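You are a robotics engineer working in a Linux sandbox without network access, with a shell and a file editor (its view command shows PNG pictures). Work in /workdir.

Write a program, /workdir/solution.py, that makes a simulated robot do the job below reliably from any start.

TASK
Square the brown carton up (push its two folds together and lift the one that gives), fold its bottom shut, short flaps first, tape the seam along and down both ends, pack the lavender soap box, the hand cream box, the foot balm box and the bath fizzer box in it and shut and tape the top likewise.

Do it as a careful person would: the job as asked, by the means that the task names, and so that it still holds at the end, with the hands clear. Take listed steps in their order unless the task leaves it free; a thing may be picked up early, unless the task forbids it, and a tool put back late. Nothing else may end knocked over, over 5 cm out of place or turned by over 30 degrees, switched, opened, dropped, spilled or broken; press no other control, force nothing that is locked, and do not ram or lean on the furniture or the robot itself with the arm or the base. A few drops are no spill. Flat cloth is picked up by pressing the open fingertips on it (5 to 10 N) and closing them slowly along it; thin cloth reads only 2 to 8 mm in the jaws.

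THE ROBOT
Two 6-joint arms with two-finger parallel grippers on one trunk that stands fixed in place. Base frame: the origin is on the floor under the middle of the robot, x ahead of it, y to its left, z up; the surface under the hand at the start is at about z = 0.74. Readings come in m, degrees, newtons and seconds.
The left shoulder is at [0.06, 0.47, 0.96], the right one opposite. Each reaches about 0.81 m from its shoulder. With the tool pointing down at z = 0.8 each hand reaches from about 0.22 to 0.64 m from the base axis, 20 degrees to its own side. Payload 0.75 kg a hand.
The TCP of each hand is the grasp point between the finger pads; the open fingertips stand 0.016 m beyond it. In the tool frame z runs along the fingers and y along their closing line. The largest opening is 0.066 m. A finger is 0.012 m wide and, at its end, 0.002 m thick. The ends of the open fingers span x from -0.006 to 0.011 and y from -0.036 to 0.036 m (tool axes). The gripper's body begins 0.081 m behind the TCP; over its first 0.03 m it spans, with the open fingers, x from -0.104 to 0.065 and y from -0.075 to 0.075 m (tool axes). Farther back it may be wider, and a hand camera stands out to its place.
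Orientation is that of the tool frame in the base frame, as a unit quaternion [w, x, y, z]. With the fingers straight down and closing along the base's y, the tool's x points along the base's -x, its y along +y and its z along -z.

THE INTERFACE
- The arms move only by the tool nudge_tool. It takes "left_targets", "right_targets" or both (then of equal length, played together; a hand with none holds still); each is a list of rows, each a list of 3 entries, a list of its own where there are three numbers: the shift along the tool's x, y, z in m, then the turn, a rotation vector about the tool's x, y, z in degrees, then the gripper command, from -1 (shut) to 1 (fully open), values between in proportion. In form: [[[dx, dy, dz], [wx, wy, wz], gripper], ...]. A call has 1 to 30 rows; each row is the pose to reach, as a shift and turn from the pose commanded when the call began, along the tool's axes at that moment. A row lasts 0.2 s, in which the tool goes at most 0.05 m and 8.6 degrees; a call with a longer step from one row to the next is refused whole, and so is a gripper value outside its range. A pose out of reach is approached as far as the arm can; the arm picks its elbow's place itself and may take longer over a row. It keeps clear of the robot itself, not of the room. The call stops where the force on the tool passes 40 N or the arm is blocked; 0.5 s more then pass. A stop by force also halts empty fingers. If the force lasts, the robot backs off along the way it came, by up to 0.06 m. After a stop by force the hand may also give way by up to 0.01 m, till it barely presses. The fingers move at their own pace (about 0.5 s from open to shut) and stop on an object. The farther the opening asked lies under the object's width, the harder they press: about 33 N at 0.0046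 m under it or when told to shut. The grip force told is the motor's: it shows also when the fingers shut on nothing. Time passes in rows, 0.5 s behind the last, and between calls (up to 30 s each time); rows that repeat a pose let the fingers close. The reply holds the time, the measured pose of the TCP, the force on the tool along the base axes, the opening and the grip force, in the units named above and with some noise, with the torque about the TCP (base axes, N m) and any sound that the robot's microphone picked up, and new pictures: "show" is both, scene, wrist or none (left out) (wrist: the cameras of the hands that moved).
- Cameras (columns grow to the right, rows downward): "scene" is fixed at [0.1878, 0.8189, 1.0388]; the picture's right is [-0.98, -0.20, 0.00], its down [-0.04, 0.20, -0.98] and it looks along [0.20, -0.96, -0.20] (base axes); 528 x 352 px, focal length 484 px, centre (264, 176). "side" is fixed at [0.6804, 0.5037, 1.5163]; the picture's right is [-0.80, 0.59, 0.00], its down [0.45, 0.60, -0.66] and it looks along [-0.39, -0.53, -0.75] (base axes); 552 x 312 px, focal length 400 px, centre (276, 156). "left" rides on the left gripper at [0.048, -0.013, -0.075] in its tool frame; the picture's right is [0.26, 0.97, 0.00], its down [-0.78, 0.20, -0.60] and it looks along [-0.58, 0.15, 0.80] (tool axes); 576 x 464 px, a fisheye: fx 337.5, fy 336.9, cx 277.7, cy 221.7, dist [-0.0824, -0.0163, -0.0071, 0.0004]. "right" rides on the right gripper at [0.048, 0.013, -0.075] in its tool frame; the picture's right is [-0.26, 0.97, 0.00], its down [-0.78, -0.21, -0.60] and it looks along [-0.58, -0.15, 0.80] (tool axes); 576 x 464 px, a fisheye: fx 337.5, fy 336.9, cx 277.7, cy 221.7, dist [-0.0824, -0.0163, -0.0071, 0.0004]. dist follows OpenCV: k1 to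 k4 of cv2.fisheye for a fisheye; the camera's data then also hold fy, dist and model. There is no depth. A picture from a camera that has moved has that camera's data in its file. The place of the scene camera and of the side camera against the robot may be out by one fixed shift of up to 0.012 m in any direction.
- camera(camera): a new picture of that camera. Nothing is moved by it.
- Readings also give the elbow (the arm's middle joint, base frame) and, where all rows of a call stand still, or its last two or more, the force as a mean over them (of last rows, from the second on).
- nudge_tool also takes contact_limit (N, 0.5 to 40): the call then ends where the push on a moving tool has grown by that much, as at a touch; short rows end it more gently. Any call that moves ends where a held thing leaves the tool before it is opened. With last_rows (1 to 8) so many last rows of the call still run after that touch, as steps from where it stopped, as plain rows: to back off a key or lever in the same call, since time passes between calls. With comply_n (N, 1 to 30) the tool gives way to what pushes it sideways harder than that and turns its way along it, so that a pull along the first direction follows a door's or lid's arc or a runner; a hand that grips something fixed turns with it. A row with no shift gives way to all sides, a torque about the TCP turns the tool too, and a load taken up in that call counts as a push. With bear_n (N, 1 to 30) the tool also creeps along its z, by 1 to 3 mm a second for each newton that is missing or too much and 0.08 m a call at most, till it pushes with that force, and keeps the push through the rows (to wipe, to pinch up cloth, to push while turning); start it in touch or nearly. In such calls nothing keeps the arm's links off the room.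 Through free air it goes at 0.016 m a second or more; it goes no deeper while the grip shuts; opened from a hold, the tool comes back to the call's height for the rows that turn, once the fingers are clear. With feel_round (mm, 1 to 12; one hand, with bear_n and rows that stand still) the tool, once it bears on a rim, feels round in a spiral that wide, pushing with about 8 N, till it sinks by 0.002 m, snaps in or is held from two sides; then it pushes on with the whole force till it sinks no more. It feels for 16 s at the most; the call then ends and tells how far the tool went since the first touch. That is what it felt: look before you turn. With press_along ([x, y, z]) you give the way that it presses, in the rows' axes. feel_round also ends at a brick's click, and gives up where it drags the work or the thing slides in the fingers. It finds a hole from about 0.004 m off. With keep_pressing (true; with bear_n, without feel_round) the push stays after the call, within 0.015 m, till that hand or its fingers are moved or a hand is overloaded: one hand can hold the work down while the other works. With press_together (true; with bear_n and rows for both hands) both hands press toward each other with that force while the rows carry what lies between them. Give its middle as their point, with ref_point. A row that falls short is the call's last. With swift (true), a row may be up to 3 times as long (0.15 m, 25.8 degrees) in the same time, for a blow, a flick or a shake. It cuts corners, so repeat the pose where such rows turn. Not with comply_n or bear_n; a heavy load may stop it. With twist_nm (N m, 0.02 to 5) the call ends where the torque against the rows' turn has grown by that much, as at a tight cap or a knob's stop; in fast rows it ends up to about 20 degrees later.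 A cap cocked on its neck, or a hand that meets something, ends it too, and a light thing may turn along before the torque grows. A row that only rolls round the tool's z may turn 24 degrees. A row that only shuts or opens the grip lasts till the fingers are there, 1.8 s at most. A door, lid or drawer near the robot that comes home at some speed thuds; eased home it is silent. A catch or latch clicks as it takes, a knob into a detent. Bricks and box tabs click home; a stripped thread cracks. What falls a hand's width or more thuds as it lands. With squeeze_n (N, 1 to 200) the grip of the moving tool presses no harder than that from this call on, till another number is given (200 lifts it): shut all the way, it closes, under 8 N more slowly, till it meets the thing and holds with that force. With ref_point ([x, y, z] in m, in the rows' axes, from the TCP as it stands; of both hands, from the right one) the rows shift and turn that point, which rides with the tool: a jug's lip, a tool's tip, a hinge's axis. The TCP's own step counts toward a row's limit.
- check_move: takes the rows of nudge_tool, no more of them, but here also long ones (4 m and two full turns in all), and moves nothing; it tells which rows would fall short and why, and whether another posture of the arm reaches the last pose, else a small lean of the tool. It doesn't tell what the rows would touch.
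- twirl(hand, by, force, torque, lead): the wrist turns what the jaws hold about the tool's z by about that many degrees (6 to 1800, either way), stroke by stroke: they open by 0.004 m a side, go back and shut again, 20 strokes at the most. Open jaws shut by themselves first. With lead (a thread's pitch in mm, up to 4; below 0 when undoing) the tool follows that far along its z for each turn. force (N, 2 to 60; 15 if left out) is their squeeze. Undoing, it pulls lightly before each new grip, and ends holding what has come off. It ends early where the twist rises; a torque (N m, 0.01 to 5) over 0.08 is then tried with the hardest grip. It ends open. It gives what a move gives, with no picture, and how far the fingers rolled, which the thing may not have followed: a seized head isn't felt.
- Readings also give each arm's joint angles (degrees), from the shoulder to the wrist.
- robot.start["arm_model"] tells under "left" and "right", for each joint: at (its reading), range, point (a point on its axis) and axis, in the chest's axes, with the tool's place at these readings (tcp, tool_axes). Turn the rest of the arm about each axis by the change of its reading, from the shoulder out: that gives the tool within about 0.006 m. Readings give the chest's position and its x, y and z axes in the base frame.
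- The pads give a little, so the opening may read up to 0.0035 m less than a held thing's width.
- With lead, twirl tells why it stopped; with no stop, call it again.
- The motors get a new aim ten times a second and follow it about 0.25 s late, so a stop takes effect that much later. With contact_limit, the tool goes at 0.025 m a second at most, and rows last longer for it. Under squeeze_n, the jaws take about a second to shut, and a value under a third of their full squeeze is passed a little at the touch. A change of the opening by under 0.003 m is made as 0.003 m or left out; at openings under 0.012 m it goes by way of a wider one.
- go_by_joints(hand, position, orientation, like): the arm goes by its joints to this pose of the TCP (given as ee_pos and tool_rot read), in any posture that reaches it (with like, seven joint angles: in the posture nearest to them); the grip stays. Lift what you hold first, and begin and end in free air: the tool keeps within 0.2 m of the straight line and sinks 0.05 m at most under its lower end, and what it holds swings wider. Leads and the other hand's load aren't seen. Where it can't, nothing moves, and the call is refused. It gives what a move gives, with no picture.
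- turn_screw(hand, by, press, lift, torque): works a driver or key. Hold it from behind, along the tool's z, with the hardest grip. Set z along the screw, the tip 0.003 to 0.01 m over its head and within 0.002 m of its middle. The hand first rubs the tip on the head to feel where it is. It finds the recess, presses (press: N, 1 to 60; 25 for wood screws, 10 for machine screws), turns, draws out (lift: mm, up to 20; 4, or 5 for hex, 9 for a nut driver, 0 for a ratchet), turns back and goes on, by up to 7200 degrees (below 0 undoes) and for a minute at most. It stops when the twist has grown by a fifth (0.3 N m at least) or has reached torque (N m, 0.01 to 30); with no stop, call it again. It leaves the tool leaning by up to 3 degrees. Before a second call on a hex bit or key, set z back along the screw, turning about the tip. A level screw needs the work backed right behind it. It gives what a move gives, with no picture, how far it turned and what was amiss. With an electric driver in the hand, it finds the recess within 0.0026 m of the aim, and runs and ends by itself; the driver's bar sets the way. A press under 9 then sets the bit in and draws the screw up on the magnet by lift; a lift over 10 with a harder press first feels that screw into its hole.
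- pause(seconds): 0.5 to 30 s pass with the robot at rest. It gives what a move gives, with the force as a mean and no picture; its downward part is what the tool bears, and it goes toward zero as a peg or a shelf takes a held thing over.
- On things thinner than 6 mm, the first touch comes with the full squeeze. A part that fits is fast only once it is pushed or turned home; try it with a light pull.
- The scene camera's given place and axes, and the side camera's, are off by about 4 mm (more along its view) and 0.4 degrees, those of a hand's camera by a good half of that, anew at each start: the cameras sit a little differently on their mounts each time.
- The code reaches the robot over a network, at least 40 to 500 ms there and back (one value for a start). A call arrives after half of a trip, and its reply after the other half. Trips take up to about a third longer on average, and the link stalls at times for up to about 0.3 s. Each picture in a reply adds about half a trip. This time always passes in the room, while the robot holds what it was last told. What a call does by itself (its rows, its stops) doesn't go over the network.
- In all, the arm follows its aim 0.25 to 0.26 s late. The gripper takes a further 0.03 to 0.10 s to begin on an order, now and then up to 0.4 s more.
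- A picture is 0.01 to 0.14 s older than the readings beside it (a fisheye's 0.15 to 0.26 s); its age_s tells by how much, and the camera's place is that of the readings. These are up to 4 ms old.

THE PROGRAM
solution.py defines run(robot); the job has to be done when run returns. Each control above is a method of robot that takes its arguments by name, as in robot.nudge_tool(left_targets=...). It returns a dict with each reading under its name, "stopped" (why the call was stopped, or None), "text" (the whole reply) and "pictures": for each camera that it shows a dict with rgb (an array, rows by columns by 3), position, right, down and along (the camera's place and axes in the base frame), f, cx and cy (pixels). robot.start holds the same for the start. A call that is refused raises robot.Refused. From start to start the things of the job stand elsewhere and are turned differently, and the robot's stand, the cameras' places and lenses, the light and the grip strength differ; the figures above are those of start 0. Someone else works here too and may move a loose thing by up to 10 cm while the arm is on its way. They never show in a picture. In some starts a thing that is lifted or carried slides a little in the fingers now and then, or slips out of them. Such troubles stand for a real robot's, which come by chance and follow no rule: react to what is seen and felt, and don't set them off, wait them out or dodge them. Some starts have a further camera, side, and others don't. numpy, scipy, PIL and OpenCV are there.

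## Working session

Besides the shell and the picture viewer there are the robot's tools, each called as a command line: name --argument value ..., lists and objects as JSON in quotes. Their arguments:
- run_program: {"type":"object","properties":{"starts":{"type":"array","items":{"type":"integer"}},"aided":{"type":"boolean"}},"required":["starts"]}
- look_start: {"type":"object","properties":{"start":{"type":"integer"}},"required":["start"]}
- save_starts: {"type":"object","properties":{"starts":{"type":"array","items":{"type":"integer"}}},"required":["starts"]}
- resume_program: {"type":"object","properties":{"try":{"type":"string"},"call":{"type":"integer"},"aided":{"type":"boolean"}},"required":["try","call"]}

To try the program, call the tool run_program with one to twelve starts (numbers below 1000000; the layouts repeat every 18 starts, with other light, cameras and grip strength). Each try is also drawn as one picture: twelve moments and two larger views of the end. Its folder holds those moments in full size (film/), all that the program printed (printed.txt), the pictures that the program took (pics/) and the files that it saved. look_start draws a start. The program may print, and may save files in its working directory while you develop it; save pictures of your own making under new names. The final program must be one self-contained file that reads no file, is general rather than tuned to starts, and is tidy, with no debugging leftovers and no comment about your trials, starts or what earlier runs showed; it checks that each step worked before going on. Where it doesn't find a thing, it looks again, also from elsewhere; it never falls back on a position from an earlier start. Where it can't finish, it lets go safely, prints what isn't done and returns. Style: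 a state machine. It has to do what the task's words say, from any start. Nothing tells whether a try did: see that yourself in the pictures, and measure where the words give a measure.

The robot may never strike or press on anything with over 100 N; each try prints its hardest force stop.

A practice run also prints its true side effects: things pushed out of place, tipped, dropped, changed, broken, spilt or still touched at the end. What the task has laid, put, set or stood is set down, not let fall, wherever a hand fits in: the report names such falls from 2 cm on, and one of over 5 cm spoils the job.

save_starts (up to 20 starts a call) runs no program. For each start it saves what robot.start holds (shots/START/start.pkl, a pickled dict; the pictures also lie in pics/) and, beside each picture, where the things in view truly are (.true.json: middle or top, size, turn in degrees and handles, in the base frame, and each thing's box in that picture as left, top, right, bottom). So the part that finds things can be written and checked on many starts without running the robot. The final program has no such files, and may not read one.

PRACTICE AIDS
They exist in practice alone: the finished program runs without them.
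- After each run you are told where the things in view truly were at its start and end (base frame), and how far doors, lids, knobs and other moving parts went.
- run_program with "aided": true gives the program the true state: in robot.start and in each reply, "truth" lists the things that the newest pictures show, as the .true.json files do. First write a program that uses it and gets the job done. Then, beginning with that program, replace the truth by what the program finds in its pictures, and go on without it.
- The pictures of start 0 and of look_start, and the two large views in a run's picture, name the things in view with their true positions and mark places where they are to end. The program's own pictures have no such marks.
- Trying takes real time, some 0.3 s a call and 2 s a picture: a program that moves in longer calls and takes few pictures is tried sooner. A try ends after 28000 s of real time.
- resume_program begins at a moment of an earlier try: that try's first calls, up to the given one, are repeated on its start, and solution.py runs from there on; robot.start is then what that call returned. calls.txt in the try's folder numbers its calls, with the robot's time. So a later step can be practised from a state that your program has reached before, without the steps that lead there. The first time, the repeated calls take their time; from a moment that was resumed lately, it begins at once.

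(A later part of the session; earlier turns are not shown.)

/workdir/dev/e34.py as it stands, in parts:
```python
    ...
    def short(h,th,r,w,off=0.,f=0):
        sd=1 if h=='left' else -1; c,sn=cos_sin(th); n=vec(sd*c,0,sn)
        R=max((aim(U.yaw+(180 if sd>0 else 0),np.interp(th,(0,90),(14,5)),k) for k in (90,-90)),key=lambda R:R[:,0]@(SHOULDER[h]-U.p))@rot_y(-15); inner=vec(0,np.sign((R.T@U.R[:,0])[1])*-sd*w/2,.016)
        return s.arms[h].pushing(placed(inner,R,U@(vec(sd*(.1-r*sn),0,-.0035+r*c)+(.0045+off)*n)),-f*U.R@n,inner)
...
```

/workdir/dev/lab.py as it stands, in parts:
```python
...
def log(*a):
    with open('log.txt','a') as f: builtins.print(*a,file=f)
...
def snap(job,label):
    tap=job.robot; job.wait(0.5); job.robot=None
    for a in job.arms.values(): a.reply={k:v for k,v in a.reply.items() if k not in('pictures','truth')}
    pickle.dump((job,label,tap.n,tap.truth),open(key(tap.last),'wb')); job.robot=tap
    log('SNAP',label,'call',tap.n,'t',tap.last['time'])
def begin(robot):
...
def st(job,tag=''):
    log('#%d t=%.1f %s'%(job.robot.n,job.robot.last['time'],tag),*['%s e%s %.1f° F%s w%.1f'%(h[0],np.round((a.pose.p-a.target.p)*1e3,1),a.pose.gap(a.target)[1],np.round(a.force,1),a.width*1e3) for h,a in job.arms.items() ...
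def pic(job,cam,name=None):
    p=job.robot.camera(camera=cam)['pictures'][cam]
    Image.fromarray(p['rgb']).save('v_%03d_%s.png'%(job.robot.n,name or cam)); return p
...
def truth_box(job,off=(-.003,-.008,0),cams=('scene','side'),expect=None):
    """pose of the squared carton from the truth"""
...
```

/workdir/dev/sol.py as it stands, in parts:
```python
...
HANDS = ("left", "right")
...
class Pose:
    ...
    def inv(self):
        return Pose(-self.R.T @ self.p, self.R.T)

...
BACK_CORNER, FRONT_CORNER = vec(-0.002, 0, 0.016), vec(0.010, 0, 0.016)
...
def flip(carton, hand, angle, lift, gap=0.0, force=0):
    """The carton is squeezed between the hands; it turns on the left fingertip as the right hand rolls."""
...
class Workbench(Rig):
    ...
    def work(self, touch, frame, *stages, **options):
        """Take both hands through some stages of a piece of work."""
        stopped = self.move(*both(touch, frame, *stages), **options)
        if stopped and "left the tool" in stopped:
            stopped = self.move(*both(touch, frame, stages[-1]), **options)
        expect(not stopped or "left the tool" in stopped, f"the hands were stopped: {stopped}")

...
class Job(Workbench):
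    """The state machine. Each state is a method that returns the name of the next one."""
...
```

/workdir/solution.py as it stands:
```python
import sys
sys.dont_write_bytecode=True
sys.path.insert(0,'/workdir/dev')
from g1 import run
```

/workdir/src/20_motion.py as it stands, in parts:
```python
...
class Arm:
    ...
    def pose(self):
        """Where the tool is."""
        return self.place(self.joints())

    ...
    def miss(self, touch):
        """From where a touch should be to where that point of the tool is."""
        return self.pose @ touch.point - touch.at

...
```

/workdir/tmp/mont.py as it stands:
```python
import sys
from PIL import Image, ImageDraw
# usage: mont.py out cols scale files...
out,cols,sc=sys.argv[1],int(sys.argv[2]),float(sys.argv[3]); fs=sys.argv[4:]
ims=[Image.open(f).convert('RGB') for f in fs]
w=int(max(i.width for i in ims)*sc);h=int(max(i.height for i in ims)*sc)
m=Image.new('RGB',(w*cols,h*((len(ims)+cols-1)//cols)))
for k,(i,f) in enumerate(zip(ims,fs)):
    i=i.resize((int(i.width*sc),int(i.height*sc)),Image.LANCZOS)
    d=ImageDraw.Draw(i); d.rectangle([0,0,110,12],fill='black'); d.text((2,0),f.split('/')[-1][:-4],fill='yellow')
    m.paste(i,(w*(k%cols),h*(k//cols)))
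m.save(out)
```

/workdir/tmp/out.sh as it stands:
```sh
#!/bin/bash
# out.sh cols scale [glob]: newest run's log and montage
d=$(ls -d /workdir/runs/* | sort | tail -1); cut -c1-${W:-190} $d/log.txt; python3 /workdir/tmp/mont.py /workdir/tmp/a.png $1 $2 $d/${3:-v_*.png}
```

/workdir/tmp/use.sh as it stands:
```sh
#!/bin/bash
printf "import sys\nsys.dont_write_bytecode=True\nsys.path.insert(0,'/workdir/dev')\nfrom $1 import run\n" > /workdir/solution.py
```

resume_program --try "069_start1" --call 383 --aided true

```text
start 1: the program crashed; ended at 778 s after 0 calls; force stops 0; side effects: none; picture: runs/073_start1/film.png
truly, at the start (base frame, m): brown carton middle [0.446, -0.038, 0.742], turned -105.0 degrees; lavender soap box middle [0.355, 0.338, 0.759], turned -62.0 degrees; brown carton inside top [0.403, -0.027, 0.813], turned -105.0 degrees; hand cream box middle [0.432, 0.373, 0.761], turned -62.0 degrees; foot balm box middle [0.416, 0.214, 0.758], turned -62.0 degrees; bath fizzer box middle [0.494, 0.247, 0.769], turned -62.0 degrees; brown carton left bottom flap middle [0.374, 0.012, 0.748], turned to 0.0 degrees (shut 90.0, open 0.0); brown carton front bottom flap middle [0.362, -0.016, 0.742], turned to 0.0 degrees (shut 90.0, open 0.0); brown carton left wall middle [0.454, -0.009, 0.748], turned to 2.0 degrees (shut 90.0, open 0.0); brown carton back bottom flap middle [0.327, -0.152, 0.751], turned to 0.0 degrees (shut 90.0, open 0.0); brown carton back wall middle [0.41, -0.174, 0.751], turned to 178.0 degrees (shut 90.0, open 0.0); brown carton right bottom flap middle [0.323, -0.182, 0.744], turned to -0.0 degrees (shut 90.0, open 0.0); brown carton left top flap middle [0.533, -0.03, 0.748], turned to 0.0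 degrees (shut 90.0, open 0.0); brown carton front top flap middle [0.529, -0.06, 0.742], turned to 0.0 degrees (shut 90.0, open 0.0); brown carton right wall middle [0.402, -0.203, 0.744], turned to 2.0 degrees (shut 90.0, open 0.0); brown carton back top flap middle [0.494, -0.196, 0.751], turned to 0.0 degrees (shut 90.0, open 0.0)
truly, at the end (base frame, m): brown carton middle [0.362, -0.17, 0.861], turned -17.0 degrees; lavender soap box middle [0.354, 0.38, 0.759], turned -62.0 degrees; brown carton inside top [0.383, -0.101, 0.906], turned -17.0 degrees; hand cream box middle [0.432, 0.416, 0.761], turned -62.0 degrees; foot balm box middle [0.416, 0.257, 0.758], turned -62.0 degrees; bath fizzer box middle [0.494, 0.29, 0.769], turned -62.0 degrees; brown carton left bottom flap middle [0.32, -0.083, 0.901], turned to 101.0 degrees (shut 90.0, open 0.0); brown carton left wall middle [0.287, -0.072, 0.861], turned to 88.6 degrees (shut 90.0, open 0.0); brown carton front bottom flap middle [0.372, -0.136, 0.912], turned to 90.8 degrees (shut 90.0, open 0.0); brown carton back bottom flap middle [0.396, -0.068, 0.912], turned to 90.8 degrees (shut 90.0, open 0.0); brown carton left top flap middle [0.287, -0.072, 0.779], turned to -0.0 degrees (shut 90.0, open 0.0); brown carton back wall middle [0.407, -0.034, 0.861], turned to 91.4 degrees (shut 90.0, open 0.0); brown carton right bottom flap middle [0.448, -0.121, 0.903], turned to 99.1 degrees (shut 90.0, open 0.0); brown carton front top flap middle [0.362, -0.17, 0.775], turned to 0.3 degrees (shut 90.0, open 0.0); brown carton back top flap middle [0.406, -0.034, 0.775], turned to 1.1 degrees (shut 90.0, open 0.0); grey gift tray middle [0.422, 0.34, 0.746], turned -62.0 degrees
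truly, parts that move: brown carton left bottom flap turns from 90 (shut) to 0 (open) degrees: 0 at the start, 0 to 101 on the way, 101 at the end; brown carton front bottom flap turns from 90 (shut) to 0 (open) degrees: 0 at the start, 0 to 90.8 on the way, 90.8 at the end; brown carton left wall turns from 90 (shut) to 0 (open) degrees: 2 at the start, 2 to 88.6 on the way, 88.6 at the end; brown carton back bottom flap turns from 90 (shut) to 0 (open) degrees: 0 at the start, 0 to 90.8 on the way, 90.8 at the end; brown carton back wall turns from 90 (shut) to 0 (open) degrees: 178 at the start, 91.4 to 178 on the way, 91.4 at the end; brown carton right bottom flap turns from 90 (shut) to 0 (open) degrees: -0 at the start, -0 to 99.1 on the way, 99.1 at the end; brown carton left top flap turns from 90 (shut) to 0 (open) degrees: 0 at the start, 0 to 0 on the way, -0 at the end; brown carton front top flap turns from 90 (shut) to 0 (open) degrees: 0 at the start, 0 to 0.3 on the way, 0.3 at the end
Traceback (most recent call last):
  File "/workdir/dev/g1.py", line 33, in run
    J,label=begin(robot); J.robot.verbose=cfg.VERBOSE
            ~~~~~^^^^^^^
  File "/workdir/dev/lab.py", line 54, in begin
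    for k,v in vars(Job(tap)).items(): job.__dict__.setdefault(k,v)
                    ~~~^^^^^
  File "/workdir/dev/sol.py", line 1789, in __init__
    super().__init__(robot)
    ~~~~~~~~~~~~~~~~^^^^^^^
  File "/workdir/dev/sol.py", line 1513, in __init__
    super().__init__(robot)
    ~~~~~~~~~~~~~~~~^^^^^^^
  File "/workdir/dev/sol.py", line 307, in __init__
    self.arms = {hand: Arm(hand, robot.start) for hand in HANDS}
                       ~~~^^^^^^^^^^^^^^^^^^^
  File "/workdir/dev/sol.py", line 208, in __init__
    self.lens = View(reply["pictures"][hand], self)
                     ~~~~~~~~~~~~~~~~~^^^^^^
KeyError: 'left'
```

```bash
cd /workdir; W=180 tmp/out.sh 4 0.8 'v_*'
```

```text
cut: /workdir/runs/073_start1/log.txt: No such file or directory
Traceback (most recent call last):
  File "/workdir/tmp/mont.py", line 5, in <module>
    ims=[Image.open(f).convert('RGB') for f in fs]
         ~~~~~~~~~~^^^
FileNotFoundError: [Errno 2] No such file or directory: '/workdir/runs/073_start1/v_*'
```

```bash
cd /workdir; python3 - <<'E'
s=open('dev/lab.py').read()
s=s.replace("vars(Job(tap)).items()","dict(heard='',gun_home=None).items()")
open('dev/lab.py','w').write(s)
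E
timeout 100 python3 dev/fake.py g1 778 2>&1 | tail -5; cat log.txt 2>/dev/null | tail -5; sed -n 48,70p dev/fake.py
```

```text
  File "/workdir/dev/fake.py", line 52, in <module>
    f=Fake(sys.argv[2]); t0=f.r['time']; m.run(f); print('dry run ok, %.0f s'%(f.r['time']-t0))
  File "/workdir/dev/fake.py", line 14, in __init__
    f=max(glob.glob('/workdir/snaps/%s_*'%which),key=os.path.getmtime); j,_,_,tr=pickle.load(open(f,'rb')); s.r=dict(j.arms['left'].reply); s.truth=list(tr.values())
ValueError: max() iterable argument is empty
if __name__=='__main__':
    os.makedirs('/tmp/fake',exist_ok=True); os.chdir('/tmp/fake'); open('log.txt','w').close()
    lab.snap=lambda *a:None
    m=importlib.import_module(sys.argv[1]); m.snap=lab.snap
    f=Fake(sys.argv[2]); t0=f.r['time']; m.run(f); print('dry run ok, %.0f s'%(f.r['time']-t0))
```

resume_program --try "069_start1" --call 383 --aided true

```text
start 1: the program ran to its end; ended at 1257 s after 237 calls; force stops 0; side effects: none; picture: runs/074_start1/film.png
truly, at the start (base frame, m): brown carton middle [0.446, -0.038, 0.742], turned -105.0 degrees; lavender soap box middle [0.355, 0.338, 0.759], turned -62.0 degrees; brown carton inside top [0.403, -0.027, 0.813], turned -105.0 degrees; hand cream box middle [0.432, 0.373, 0.761], turned -62.0 degrees; foot balm box middle [0.416, 0.214, 0.758], turned -62.0 degrees; bath fizzer box middle [0.494, 0.247, 0.769], turned -62.0 degrees; brown carton left bottom flap middle [0.374, 0.012, 0.748], turned to 0.0 degrees (shut 90.0, open 0.0); brown carton front bottom flap middle [0.362, -0.016, 0.742], turned to 0.0 degrees (shut 90.0, open 0.0); brown carton left wall middle [0.454, -0.009, 0.748], turned to 2.0 degrees (shut 90.0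, open 0.0); brown carton back bottom flap middle [0.327, -0.152, 0.751], turned to 0.0 degrees (shut 90.0, open 0.0); brown carton back wall middle [0.41, -0.174, 0.751], turned to 178.0 degrees (shut 90.0, open 0.0); brown carton right bottom flap middle [0.323, -0.182, 0.744], turned to -0.0 degrees (shut 90.0, open 0.0); brown carton left top flap middle [0.533, -0.03, 0.748], turned to 0.0 degrees (shut 90.0, open 0.0); brown carton front top flap middle [0.529, -0.06, 0.742], turned to 0.0 degrees (shut 90.0, open 0.0); brown carton right wall middle [0.402, -0.203, 0.744], turned to 2.0 degrees (shut 90.0, open 0.0); brown carton back top flap middle [0.494, -0.196, 0.751], turned to 0.0 degrees (shut 90.0, open 0.0)
truly, at the end (base frame, m): brown carton middle [0.358, -0.174, 0.792], turned 167.0 degrees; lavender soap box middle [0.417, -0.137, 0.762], turned -103.0 degrees; hand cream box middle [0.38, -0.063, 0.764], turned -14.0 degrees; foot balm box middle [0.311, -0.111, 0.761], turned -102.0 degrees; bath fizzer box middle [0.364, -0.128, 0.769], turned -103.0 degrees; brown carton front top flap middle [0.351, -0.208, 0.85], turned to -79.3 degrees (shut 90.0, open 0.0); brown carton back top flap middle [0.395, 0.001, 0.849], turned to -80.0 degrees (shut 90.0, open 0.0); brown carton left top flap middle [0.437, -0.119, 0.839], turned to 89.5 degrees (shut 90.0, open 0.0); brown carton right top flap middle [0.308, -0.088, 0.838], turned to 92.0 degrees (shut 90.0, open 0.0); brown carton back wall middle [0.387, -0.033, 0.792], turned to 91.5 degrees (shut 90.0, open 0.0); brown carton left wall middle [0.472, -0.126, 0.792], turned to 88.5 degrees (shut 90.0, open 0.0); brown carton right wall middle [0.273, -0.081, 0.792], turned to 88.5 degrees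 (shut 90.0, open 0.0); brown carton right bottom flap middle [0.308, -0.088, 0.746], turned to 89.9 degrees (shut 90.0, open 0.0); tape gun middle [0.47, -0.428, 0.769], turned 0.0 degrees; grey gift tray middle [0.422, 0.339, 0.746], turned -62.0 degrees; carton leaflet middle [0.75, -0.1, 0.873], turned -90.0 degrees
truly, parts that move: brown carton left bottom flap turns from 90 (shut) to 0 (open) degrees: 0 at the start, 0 to 101 on the way, 89.9 at the end; brown carton front bottom flap turns from 90 (shut) to 0 (open) degrees: 0 at the start, 0 to 90.8 on the way, 90.2 at the end; brown carton left wall turns from 90 (shut) to 0 (open) degrees: 2 at the start, 2 to 88.6 on the way, 88.5 at the end; brown carton back bottom flap turns from 90 (shut) to 0 (open) degrees: 0 at the start, 0 to 90.8 on the way, 90.2 at the end; brown carton back wall turns from 90 (shut) to 0 (open) degrees: 178 at the start, 91.4 to 178 on the way, 91.5 at the end; brown carton right bottom flap turns from 90 (shut) to 0 (open) degrees: -0 at the start, -0 to 99.1 on the way, 89.9 at the end; brown carton left top flap turns from 90 (shut) to 0 (open) degrees: 0 at the start, 0 to 149.4 on the way, 89.5 at the end; brown carton front top flap turns from 90 (shut) to 0 (open) degrees: 0 at the start, -151.9 to 4.8 on the way, -79.3 at the end
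```

```bash
cd /workdir; W=180 tmp/out.sh 4 0.8 'v_*'
```

```text
resumed turn_over 383
>> turn over
   fit#389 [ 0.384 -0.111  0.911] yaw 162.5 skew 1.3 [102. 141.  89.  88.] share 0.58 n 513 moved [ 2. -2.]
   fit#411 [ 0.403 -0.123  0.845] yaw 163.6 skew 18.9 [ 0.  9. -1. -8.] share 0.19 n 344 moved [ 19. -13.]
   fit#411 [ 0.437 -0.13   0.845] yaw 163.8 skew -2.4 [ 4.  3.  1. -0.] share 0.81 n 426 moved [ 5. -7.]
   fit#411 [ 0.437 -0.13   0.845] yaw 163.9 skew -2.5 [ 5.  1.  1. -0.] share 0.83 n 416 moved [-7.  4.]
   fit#411 [ 0.42  -0.125  0.845] yaw 163.2 skew 11.8 [2. 0. 0. 3.] share 0.68 n 382 moved [-12.  -3.]
   fit#411 [ 0.437 -0.13   0.845] yaw 163.9 skew -2.5 [ 5.  1.  1. -0.] share 0.83 n 415 moved [-7. -8.]
   cpu 5.3
   box#414 [ 0.438 -0.119  0.792] yaw 164.7 up [ 0.002 -0.001  1.   ] rms 1.0 bbf=90 btf=1 bw=91 fbf=90 ftf=1 ltf=0 lw=88 rbf=97 rtf=0 rw=88
   est centre [ 0.437 -0.13   0.794] yaw 163.9 skew -2.5 [ 5.  1.  1. -0.]
SNAP spread_flaps call 415 t 858.0
>> spread flaps
   fit#419 [ 0.441 -0.131  0.845] yaw 164.5 skew -1.5 [ 3.  8.  1. -0.] share 0.87 n 46 moved [ 4. -0.]
   fit#431 [0.323 0.009 0.845] yaw -174.4 skew -1.3 [2. 5. 3. 2.] share 0.61 n 306 moved [ 3. -1.]
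   fit#446 [0.32  0.008 0.845] yaw -175.6 skew -1.3 [-82.   1. -75.   1.] share 0.68 n 313 moved [-3. -1.]
   cpu 5.3
   box#449 [0.321 0.017 0.792] yaw -173.9 up [-0.003  0.001  1.   ] rms 1.1 bbf=90 btf=-80 bw=91 fbf=90 ftf=-79 lbf=98 ltf=0 lw=88 rtf=0 rw=88
   est centre [0.32  0.008 0.794] yaw -175.6 skew -1.3 [-82.   1. -75.   1.]
SNAP pack call 450 t 937.3
>> pack
   cpu 0.9
   box#471 [0.32  0.017 0.792] yaw -174.0 up [ 0.001 -0.002  1.   ] rms 1.0 bbf=90 btf=-80 bw=91 ftf=-79 lbf=90 ltf=0 lw=88 rbf=91 rtf=0 rw=88
   est centre [0.32  0.008 0.794] yaw -175.6 skew -1.3 [-82.   1. -75.   1.]
   tray true [0.422, 0.34, 0.746] -62.0 est-true [ 1. -7. -6.]
    lavender soap box [0.354, 0.38, 0.759] -62.0 [ 2. -6.] 0
    foot balm box [0.416, 0.257, 0.758] -62.0 [-1. -6.] -1
    bath fizzer box [0.494, 0.29, 0.769] -62.0 [-1. -6.] 0
SNAP pack call 472 t 985.6
>> pack
   cpu 0.4
   box#493 [0.321 0.017 0.792] yaw -173.9 up [-0.003  0.001  1.   ] rms 1.0 bbf=90 btf=-80 bw=91 fbf=90 ftf=-79 lbf=90 ltf=0 lw=88 rtf=0 rw=88
   est centre [0.32  0.008 0.794] yaw -175.6 skew -1.3 [-82.   1. -75.   1.]
   tray true [0.422, 0.34, 0.746] -62.0 est-true [ 1. -7. -6.]
    foot balm box [0.416, 0.257, 0.758] -62.0 [-1. -6.] -1
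    bath fizzer box [0.494, 0.29, 0.769] -62.0 [-1. -6.] 0
SNAP pack call 494 t 1024.4
>> pack
   cpu 0.4
   box#516 [0.32  0.017 0.792] yaw -173.9 up [ 0.003 -0.001  1.   ] rms 1.0 bbf=90 btf=-80 bw=91 fbf=90 ftf=-79 ltf=0 lw=88 rbf=90 rtf=0 rw=88
   est centre [0.32  0.008 0.794] yaw -175.6 skew -1.3 [-82.   1. -75.   1.]
   tray true [0.422, 0.34, 0.746] -62.0 est-true [ 1. -7. -6.]
    bath fizzer box [0.494, 0.29, 0.769] -62.0 [-1. -6.] 0
SNAP pack call 517 t 1062.2
>> pack
   fit#540 [0.321 0.01  0.845] yaw -174.7 skew -1.4 [-80.   4. -80.  -1.] share 0.57 n 310 moved [1. 1.]
   cpu 1.0
   box#543 [0.32  0.017 0.792] yaw -173.9 up [ 0.003 -0.001  1.   ] rms 1.0 bbf=90 btf=-80 bw=91 fbf=90 ftf=-79 ltf=0 lw=88 rbf=90 rtf=0 rw=88
   est centre [0.321 0.01  0.794] yaw -174.7 skew -1.4 [-80.   4. -80.  -1.]
   tray true [0.422, 0.34, 0.746] -62.0 est-true [ 1. -7. -6.]
SNAP fold_short_flaps call 544 t 1108.6
>> fold short flaps
   fit#548 [0.321 0.    0.845] yaw -174.7 skew -0.7 [-86.   4. -80.  -0.] share 0.53 n 68 moved [  0. -10.]
   fit#559 [ 0.373 -0.105  0.845] yaw 166.0 skew -2.6 [-70.   5. -80.   2.] share 0.59 n 290 moved [-2.  5.]
   fit#563 [ 0.372 -0.112  0.845] yaw 165.2 skew -1.1 [-81.   5. -79.   1.] share 0.44 n 64 moved [-1. -7.]
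   fit#575 [ 0.372 -0.108  0.845] yaw 165.2 skew -0.9 [-82.   7. -81.   2.] share 0.81 n 339 moved [-3.  2.]
   fit#579 [ 0.371 -0.108  0.845] yaw 165.6 skew -1.2 [-75.   7. -81.   3.] share 0.50 n 54 moved [-1.  1.]
   fit#591 [ 0.374 -0.108  0.845] yaw 164.1 skew -1.6 [-72.   5. -79.   1.] share 0.74 n 272 moved [-1.  2.]
   cpu 6.1
   box#608 [ 0.372 -0.103  0.792] yaw 167.6 up [ 0.001 -0.003  1.   ] rms 1.0 bbf=90 btf=-80 bw=91 ftf=-79 lbf=89 ltf=89 lw=88 rbf=89 rtf=92 rw=88
   est centre [ 0.374 -0.108  0.794] yaw 164.1 skew -1.6 [-72.  90. -79.  90.]
SNAP fold_long_flaps call 609 t 1241.4
>> fold long flaps
   fit#617 [ 0.371 -0.11   0.845] yaw 165.5 skew -1.7 [-80.  90. -79.  90.] share 0.51 n 262 moved [-3. -3.]
   fit#617 [ 0.371 -0.11   0.845] yaw 165.4 skew -1.8 [-80.  90. -79.  90.] share 0.51 n 262 moved [-3. -3.]
   fit#617 [ 0.371 -0.11   0.845] yaw 165.5 skew -1.7 [-80.  90. -79.  90.] share 0.50 n 262 moved [-3. -3.]
   fit#617 [ 0.366 -0.1    0.845] yaw 158.2 skew 2.0 [-78.  91. -81.  90.] share 0.23 n 284 moved [4. 7.]
   fit#617 [ 0.362 -0.103  0.845] yaw 154.6 skew 4.4 [-78.  91. -82.  91.] share 0.20 n 286 moved [0. 5.]
TROUBLE the left hand cannot reach [0.358 0.085 0.842] ['File "/workdir/dev/sol.py", line 1796, in step', 'File "/workdir/dev/sol.py", line 1977, in fold_long_flaps', 'File "/workd
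#617 t=1251.6  l e[ 0.9 -1.   1. ] 0.2° F[ 2.1 -3.7 -0.6] w65.8 r e[ 1.8 -0.5  2.4] 0.6° F[ 6.6  2.4 -1.5] w66.0
   box#620 [ 0.372 -0.103  0.792] yaw 167.6 up [ 0.003 -0.001  1.   ] rms 1.0 btf=-80 bw=91 ftf=-79 ltf=89 lw=88 rbf=89 rtf=92 rw=88
   est centre [ 0.371 -0.11   0.794] yaw 165.4 skew -1.8 [-80.  90. -79.  90.]
```

```bash
cd /workdir
cat dev/e31.py | head -40; cat runs/046_start1/log.txt | cut -c1-200 | tail -22
```

```text
from lab import *
TIP=vec(-.002,0,.016)
def run(robot):
    s,label=begin(robot); truth_things(s); s.robot.verbose=False
    box=s.box; s.things['carton']=[Block(box,(-.104,-.074,-.054),(.104,.074,.121))]
    corners=np.array([(x,0,z) for x in (-.1035,.1035) for z in (-.054,.121)])
    Z0=-.008; sense=1 if (box.R@rot_y(90))[0,2]<0 else -1
    axis=box@vec(0,0,Z0); side=np.sign(box.R[1,1])
    def turned(a,lift):
        R=box.R@rot_y(sense*a); p=axis-R@vec(0,0,Z0); return Pose((*p[:2],TABLE-(corners@R.T)[:,2].min()+lift),R)
    n=side*box.R[:,1]; head=np.degrees(np.arctan2(-n[1],-n[0]))
    def hand(h,a,lift,gap=0,f=0):
        b=turned(a,lift)
        if h=='left': return s.left.pushing(placed(TIP,aim(head,42,0),b@vec(0,side*(.0735+gap),Z0)),-f*n,TIP)
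        R=np.array([(0,0,-1),(0,0,0),(0,side,0)],float).T; R[:,1]=np.cross(R[:,2],R[:,0])
        return s.right.pushing(b@placed(TIP,R@rot_y(np.interp(a,(0,60,180),(5,5,35))),vec(0,-side*(.0735+gap),Z0)),f*n,TIP)
    angles=range(0,181,10)
    log([hand('right',a,0).R[:,2] for a in (0,90,180)])
    s.grip('left',SHUT,1); s.grip('right',OPEN,1)
    for h in HANDS: s.go(h,[hand(h,0,0,.03)]+[hand(h,a,.015) for a in angles]); log(s.arms[h].q)
    s.settle(*HANDS); F=8
    def both(way,**k): s.move(*[[hand(h,*w) for w in way] for h in HANDS],**k)
    both([(0,0,0,0),(0,0,0,F)],speed=.03,hold=1); st(s,'squeezed')
    for part in (angles[:1],angles[1:5],angles[5:10],angles[10:14],angles[14:]):
        both([(a,.02,0,F) for a in part],speed=.08,turn=25); st(s); b=turned(part[-1],.02); t=truth_box(s,cams=('scene',),expect=b)
        log('    off',(b.inv()@t).p*1e3,to_rotvec((b.inv()@t).R),s.right.q)
    both([(180,-.002,0,F)],speed=.04,hold=1); st(s,'down'); both([(180,0,.04,0)],speed=.05); s.box=truth_box(s,expect=turned(180,0)); snap(s,'pack')
[array([-0.003,  0.996,  0.089]), array([0.214, 0.977, 0.002]), array([ 0.   ,  0.82 , -0.572])]
[-42.629  18.893 111.295 -60.802  34.242  94.717]
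[  19.853   43.155  120.365  -69.698  -89.418 -164.757]
#333 t=648.4 squeezed l e[13.2 10.5 -1.3] 1.2° F[-2.7 14.   2.6] w0.0 r e[  9.8 -12.9  -1.7] 2.5° F[ -2.9 -10.8   2.3] w65.8
#334 t=649.7  l e[11.2 10.9 -6.9] 1.7° F[ 0.9  6.1 -3.2] w0.0 r e[ 10.4 -12.5  -6.1] 2.7° F[ 2.3 -5.  -6.8] w65.8
   box#335 [ 0.358 -0.041  0.876] yaw 179.8 up [ 0.007 -0.014 -1.   ] rms 1.1 bbf=90 btf=0 bw=91 fbf=91 ftf=1 lbf=102 lw=88 rbf=98 rtf=0 rw=88
    off [-1.891 -2.463  5.883] [0.877 0.678 0.304] [  26.556   40.052  118.912  -65.432  -86.328 -161.408]
#336 t=652.9  l e[11.3 10.2 -7.3] 1.7° F[ 0.2  7.  -3. ] w0.0 r e[  9.1 -12.8  -6. ] 2.3° F[ 2.8 -6.  -5.3] w65.8
   box#337 [ 0.351 -0.042  0.911] yaw 179.4 up [ 0.645 -0.015 -0.764] rms 1.0 bbf=90 btf=0 bw=91 fbf=91 ftf=1 lbf=101 lw=88 rbf=98 rtf=0 rw=88
    off [-4.992 -2.849  6.692] [0.735 0.437 0.598] [  27.32    32.005  122.981  -62.553  -82.139 -118.326]
#338 t=656.9  l e[12.8  8.5  1.4] 0.9° F[0.6 8.4 2.1] w0.0 r e[ 12.4 -15.6  -1.9] 3.0° F[ 0.8 -8.3  0.6] w65.8
   box#339 [ 0.349 -0.044  0.858] yaw 118.4 up [ 1.    -0.014 -0.007] rms 1.0 bbf=90 btf=0 bw=91 fbf=90 ftf=1 lbf=101 ltf=0 lw=88 rbf=97 rtf=0 rw=88
    off [-5.853 -4.812 -0.664] [ 0.223 -0.178  0.887] [ 30.702  39.429 126.715 -50.213 -81.398 -80.009]
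#340 t=660.6  l e[12.4  7.5 -1.7] 0.8° F[0.5 7.2 0.7] w0.0 r e[  8. -17. -10.] 3.1° F[ 1.2 -6.5 -6. ] w65.8
   box#341 [ 0.344 -0.045  0.862] yaw 2.1 up [ 0.765 -0.016  0.644] rms 1.0 bbf=90 btf=0 bw=91 fbf=90 ftf=1 lbf=101 ltf=0 lw=88 rbf=96 rtf=0 rw=88
    off [-13.816  -5.884  -2.825] [0.003 0.316 1.347] [ 34.146  27.275 131.481 -46.55  -61.049 -37.19 ]
#342 t=664.9  l e[23.7  5.3 28.3] 3.5° F[-8.8 24.3 28.8] w0.0 r e[  7.8 -20.6  -7.4] 3.2° F[ -4.2 -11.7   2.5] w65.8
   box#343 [ 0.414 -0.048  0.792] yaw -0.4 up [-0.  0.  1.] rms 1.0 bbf=90 btf=1 bw=91 fbf=90 ftf=1 lbf=99 ltf=0 lw=88 rbf=95 rtf=0 rw=88
    off [ 57.202  -8.652 -22.35 ] [-0.089  0.248 -0.575] [ 31.949  31.434 117.216 -84.617 -45.981  38.128]
#344 t=666.7 down l e[-0.2 -3.2 -2.8] 0.7° F[ 1.5 -1.3 -0.6] w0.0 r e[-4.8 -5.  -4. ] 0.8° F[ 0.7  1.5 -3.7] w65.8
   box#347 [ 0.416 -0.051  0.792] yaw -0.9 up [-0.  0.  1.] rms 0.9 bbf=90 btf=1 bw=91 fbf=90 ftf=1 lbf=99 ltf=0 lw=88 rbf=95 rtf=0 rw=88
SNAP pack call 348 t 671.4
```

```bash
cd /workdir; cat > dev/g3.py <<'E'
from lab import *
import glob,traceback,cfg
def run(robot):
  try:
    J,label=begin(robot); carton=J.carton
    def show(a,lift=.02,pics=()):
        st(J,'a=%d'%a); b=truth_box(J,off=(0,0,0))
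        for c in pics: pic(J,c)
        log('      tips in box',*[np.round(1e3*(b.inv()@(J.arms[h].pose@BACK_CORNER))) for h in HANDS],'miss',*[np.round(1e3*J.arms[h].miss(flip(carton,h,a,lift))) for h in HANDS],np.round(J.right.q))
        return b
    J.work(flip, carton, *[(angle, 0.02, 0, 8) for angle in range(0, 121, 10)], speed=0.08, turn=25)
    show(120); snap(J,'flip120')
    for a in range(125,181,5):
        J.work(flip, carton, (a, 0.02, 0, 8), speed=0.05, turn=15)
        b=show(a,pics=('scene','right','left'))
        if b.p[2]<.795: break
  except Exception: log(traceback.format_exc())
E
bash tmp/use.sh g3
```

```text
(no output)
```

resume_program --try "072_start1" --call 403 --aided true

```text
start 1: the program ran to its end; ended at 856 s after 47 calls; force stops 0; side effects: care carton is still touched; care carton back is still touched; care carton back top is still touched; care carton front top is still touched; picture: runs/075_start1/film.png
truly, at the start (base frame, m): brown carton middle [0.446, -0.038, 0.742], turned -105.0 degrees; lavender soap box middle [0.355, 0.338, 0.759], turned -62.0 degrees; brown carton inside top [0.403, -0.027, 0.813], turned -105.0 degrees; hand cream box middle [0.432, 0.373, 0.761], turned -62.0 degrees; foot balm box middle [0.416, 0.214, 0.758], turned -62.0 degrees; bath fizzer box middle [0.494, 0.247, 0.769], turned -62.0 degrees; brown carton left bottom flap middle [0.374, 0.012, 0.748], turned to 0.0 degrees (shut 90.0, open 0.0); brown carton front bottom flap middle [0.362, -0.016, 0.742], turned to 0.0 degrees (shut 90.0, open 0.0); brown carton left wall middle [0.454, -0.009, 0.748], turned to 2.0 degrees (shut 90.0, open 0.0); brown carton back bottom flap middle [0.327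, -0.152, 0.751], turned to 0.0 degrees (shut 90.0, open 0.0); brown carton back wall middle [0.41, -0.174, 0.751], turned to 178.0 degrees (shut 90.0, open 0.0); brown carton right bottom flap middle [0.323, -0.182, 0.744], turned to -0.0 degrees (shut 90.0, open 0.0); brown carton left top flap middle [0.533, -0.03, 0.748], turned to 0.0 degrees (shut 90.0, open 0.0); brown carton front top flap middle [0.529, -0.06, 0.742], turned to 0.0 degrees (shut 90.0, open 0.0); brown carton right wall middle [0.402, -0.203, 0.744], turned to 2.0 degrees (shut 90.0, open 0.0); brown carton back top flap middle [0.494, -0.196, 0.751], turned to 0.0 degrees (shut 90.0, open 0.0)
truly, at the end (base frame, m): brown carton middle [0.411, -0.183, 0.792], turned 163.0 degrees; lavender soap box middle [0.354, 0.38, 0.759], turned -62.0 degrees; hand cream box middle [0.432, 0.416, 0.761], turned -62.0 degrees; foot balm box middle [0.416, 0.257, 0.758], turned -62.0 degrees; bath fizzer box middle [0.494, 0.29, 0.769], turned -62.0 degrees; brown carton back top flap middle [0.448, -0.046, 0.88], turned to 1.1 degrees (shut 90.0, open 0.0); brown carton front top flap middle [0.411, -0.182, 0.879], turned to 2.7 degrees (shut 90.0, open 0.0); brown carton back wall middle [0.449, -0.044, 0.794], turned to 91.4 degrees (shut 90.0, open 0.0); brown carton right top flap middle [0.332, -0.086, 0.875], turned to 0.1 degrees (shut 90.0, open 0.0); brown carton right wall middle [0.332, -0.085, 0.793], turned to 88.6 degrees (shut 90.0, open 0.0); brown carton back bottom flap middle [0.439, -0.078, 0.743], turned to 90.6 degrees (shut 90.0, open 0.0); brown carton front bottom flap middle [0.421, -0.148, 0.742], turned to 90.7 degrees (shut 90.0, open 0.0); brown carton left top flap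 middle [0.527, -0.143, 0.875], turned to -0.1 degrees (shut 90.0, open 0.0); brown carton left wall middle [0.527, -0.143, 0.793], turned to 88.6 degrees (shut 90.0, open 0.0); tape gun middle [0.47, -0.428, 0.769], turned 0.0 degrees; carton leaflet middle [0.75, -0.1, 0.873], turned -90.0 degrees
truly, parts that move: brown carton left bottom flap turns from 90 (shut) to 0 (open) degrees: 0 at the start, 0 to 101 on the way, 100 at the end; brown carton front bottom flap turns from 90 (shut) to 0 (open) degrees: 0 at the start, 0 to 90.8 on the way, 90.7 at the end; brown carton left wall turns from 90 (shut) to 0 (open) degrees: 2 at the start, 2 to 88.6 on the way, 88.6 at the end; brown carton back bottom flap turns from 90 (shut) to 0 (open) degrees: 0 at the start, 0 to 90.8 on the way, 90.6 at the end; brown carton back wall turns from 90 (shut) to 0 (open) degrees: 178 at the start, 91.4 to 178 on the way, 91.4 at the end; brown carton right bottom flap turns from 90 (shut) to 0 (open) degrees: -0 at the start, -0 to 99.1 on the way, 98.5 at the end; brown carton left top flap turns from 90 (shut) to 0 (open) degrees: 0 at the start, -0.1 to 0 on the way, -0.1 at the end; brown carton front top flap turns from 90 (shut) to 0 (open) degrees: 0 at the start, 0 to 3.7 on the way, 2.7 at the end
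```

```bash
cd /workdir; W=150 tmp/out.sh 6 0.55 'v_*'
```

```text
resumed flip 403
#405 t=827.0 a=120 l e[27.1 17.8 -3.8] 3.1° F[ 4.9  4.5 -2.8] w0.0 r e[ 1.7 -7.9 -2.8] 1.3° F[-1.6 -6.1 -5.6] w66.0
   box#407 [ 0.381 -0.101  0.869] yaw 167.1 up [-0.87   0.058  0.49 ] rms 1.1 bbf=90 btf=1 bw=91 fbf=90 ftf=0 lbf=100 ltf=0 lw=88 rbf=98 rtf=0 rw=88
      tips in box [ -6. -65.  -2.] [ 1. 80. -4.] miss [ 2. -1.  0.] [-3.  2.  1.] [ 28.  22. 144. -36. -64. -34.]
SNAP flip120 call 408 t 829.1
#409 t=830.4 a=125 l e[27.9 17.7 -1.1] 3.1° F[ 0.5 10.   0.6] w0.0 r e[ 2.2 -7.8 -3.5] 1.4° F[-4.6 -8.8 -6. ] w66.0
   box#411 [ 0.382 -0.102  0.869] yaw 165.3 up [-0.827  0.038  0.56 ] rms 1.1 bbf=90 btf=1 bw=91 fbf=90 ftf=0 lbf=100 ltf=0 lw=88 rtf=0 rw=88
      tips in box [ -7. -65.  -3.] [ 2. 80. -4.] miss [ 2. -1.  3.] [-2.  2.  1.] [ 28.  21. 143. -37. -61. -27.]
#415 t=834.2 a=130 l e[27.7 17.9 -4.8] 3.2° F[-1.3  9.4  1. ] w0.0 r e[ 2.7 -7.1 -2.1] 1.2° F[-2.6 -6.8 -4.3] w65.8
   box#417 [ 0.437 -0.118  0.805] yaw 162.8 up [ 0.126 -0.012  0.992] rms 0.9 bbf=90 btf=1 bw=91 fbf=90 ftf=3 ltf=0 lw=88 rtf=0 rw=88
      tips in box [ 57. -66.  51.] [63. 79. 56.] miss [ 2. -1. -1.] [-2.  3.  3.] [ 28.  20. 142. -40. -58. -21.]
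#421 t=838.0 a=135 l e[27.8 17.8 -2.5] 3.1° F[1.7 6.6 1.3] w0.0 r e[ 3.3 -7.4 -2.8] 1.4° F[-2.8 -6.9 -5.2] w65.8
   box#423 [ 0.436 -0.118  0.805] yaw 162.7 up [ 0.118 -0.017  0.993] rms 1.0 bbf=90 btf=1 bw=91 fbf=90 ftf=3 ltf=0 lw=88 rtf=0 rw=88
      tips in box [ 56. -65.  52.] [61. 79. 54.] miss [ 2. -1.  2.] [-1.  3.  2.] [ 28.  19. 142. -42. -55. -14.]
#427 t=841.9 a=140 l e[27.2 18.6 -4.3] 3.2° F[-0.5 10.2  1.6] w0.0 r e[ 1.2 -6.4 -2.3] 1.2° F[-2.7 -7.2 -4.7] w65.8
   box#429 [ 0.435 -0.117  0.802] yaw 162.9 up [ 0.093 -0.007  0.996] rms 1.0 bbf=90 btf=1 bw=91 fbf=90 ftf=3 ltf=0 lw=88 rtf=0 rw=88
      tips in box [ 54. -65.  51.] [60. 79. 55.] miss [ 2. -0. -0.] [-3.  4.  3.] [ 27.  19. 141. -46. -52.  -7.]
#433 t=845.7 a=145 l e[27.6 18.8 -4.4] 3.3° F[-0.2 10.   1.8] w0.0 r e[ 2.9 -6.8  0.2] 0.8° F[-4.3 -8.3 -2.2] w65.8
   box#435 [ 0.433 -0.116  0.799] yaw 163.0 up [ 0.07  -0.002  0.998] rms 0.9 bbf=90 btf=1 bw=91 fbf=90 ftf=3 ltf=0 lw=88 rtf=0 rw=88
      tips in box [ 50. -65.  51.] [56. 79. 57.] miss [ 2.  0. -0.] [-1.  3.  6.] [ 26.  19. 139. -50. -50.   1.]
#439 t=849.6 a=150 l e[28.3 19.1 -2.2] 3.3° F[1.8 9.3 1.4] w0.0 r e[ 1.7 -6.6  0.4] 1.0° F[-5.8 -8.7  1.3] w65.8
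   box#441 [ 0.432 -0.116  0.797] yaw 163.0 up [ 0.048 -0.003  0.999] rms 0.9 bbf=90 btf=1 bw=91 fbf=90 ftf=3 ltf=0 lw=88 rtf=0 rw=88
      tips in box [ 47. -66.  52.] [54. 80. 56.] miss [3. 0. 2.] [-2.  4.  6.] [ 26.  19. 138. -55. -49.   9.]
#445 t=853.4 a=155 l e[27.8 19.  -2.2] 3.3° F[0.3 9.6 1.5] w0.0 r e[ 0.5 -6.4 -1.2] 0.8° F[-5.5 -7.4  1.6] w65.8
   box#447 [ 0.43  -0.114  0.793] yaw 164.0 up [ 0.002 -0.006  1.   ] rms 1.0 bbf=90 btf=1 bw=91 fbf=90 ftf=2 ltf=0 lw=88 rtf=0 rw=88
      tips in box [ 41. -65.  52.] [51. 80. 55.] miss [3. 0. 2.] [-3.  4.  4.] [ 25.  20. 136. -59. -48.  17.]
```

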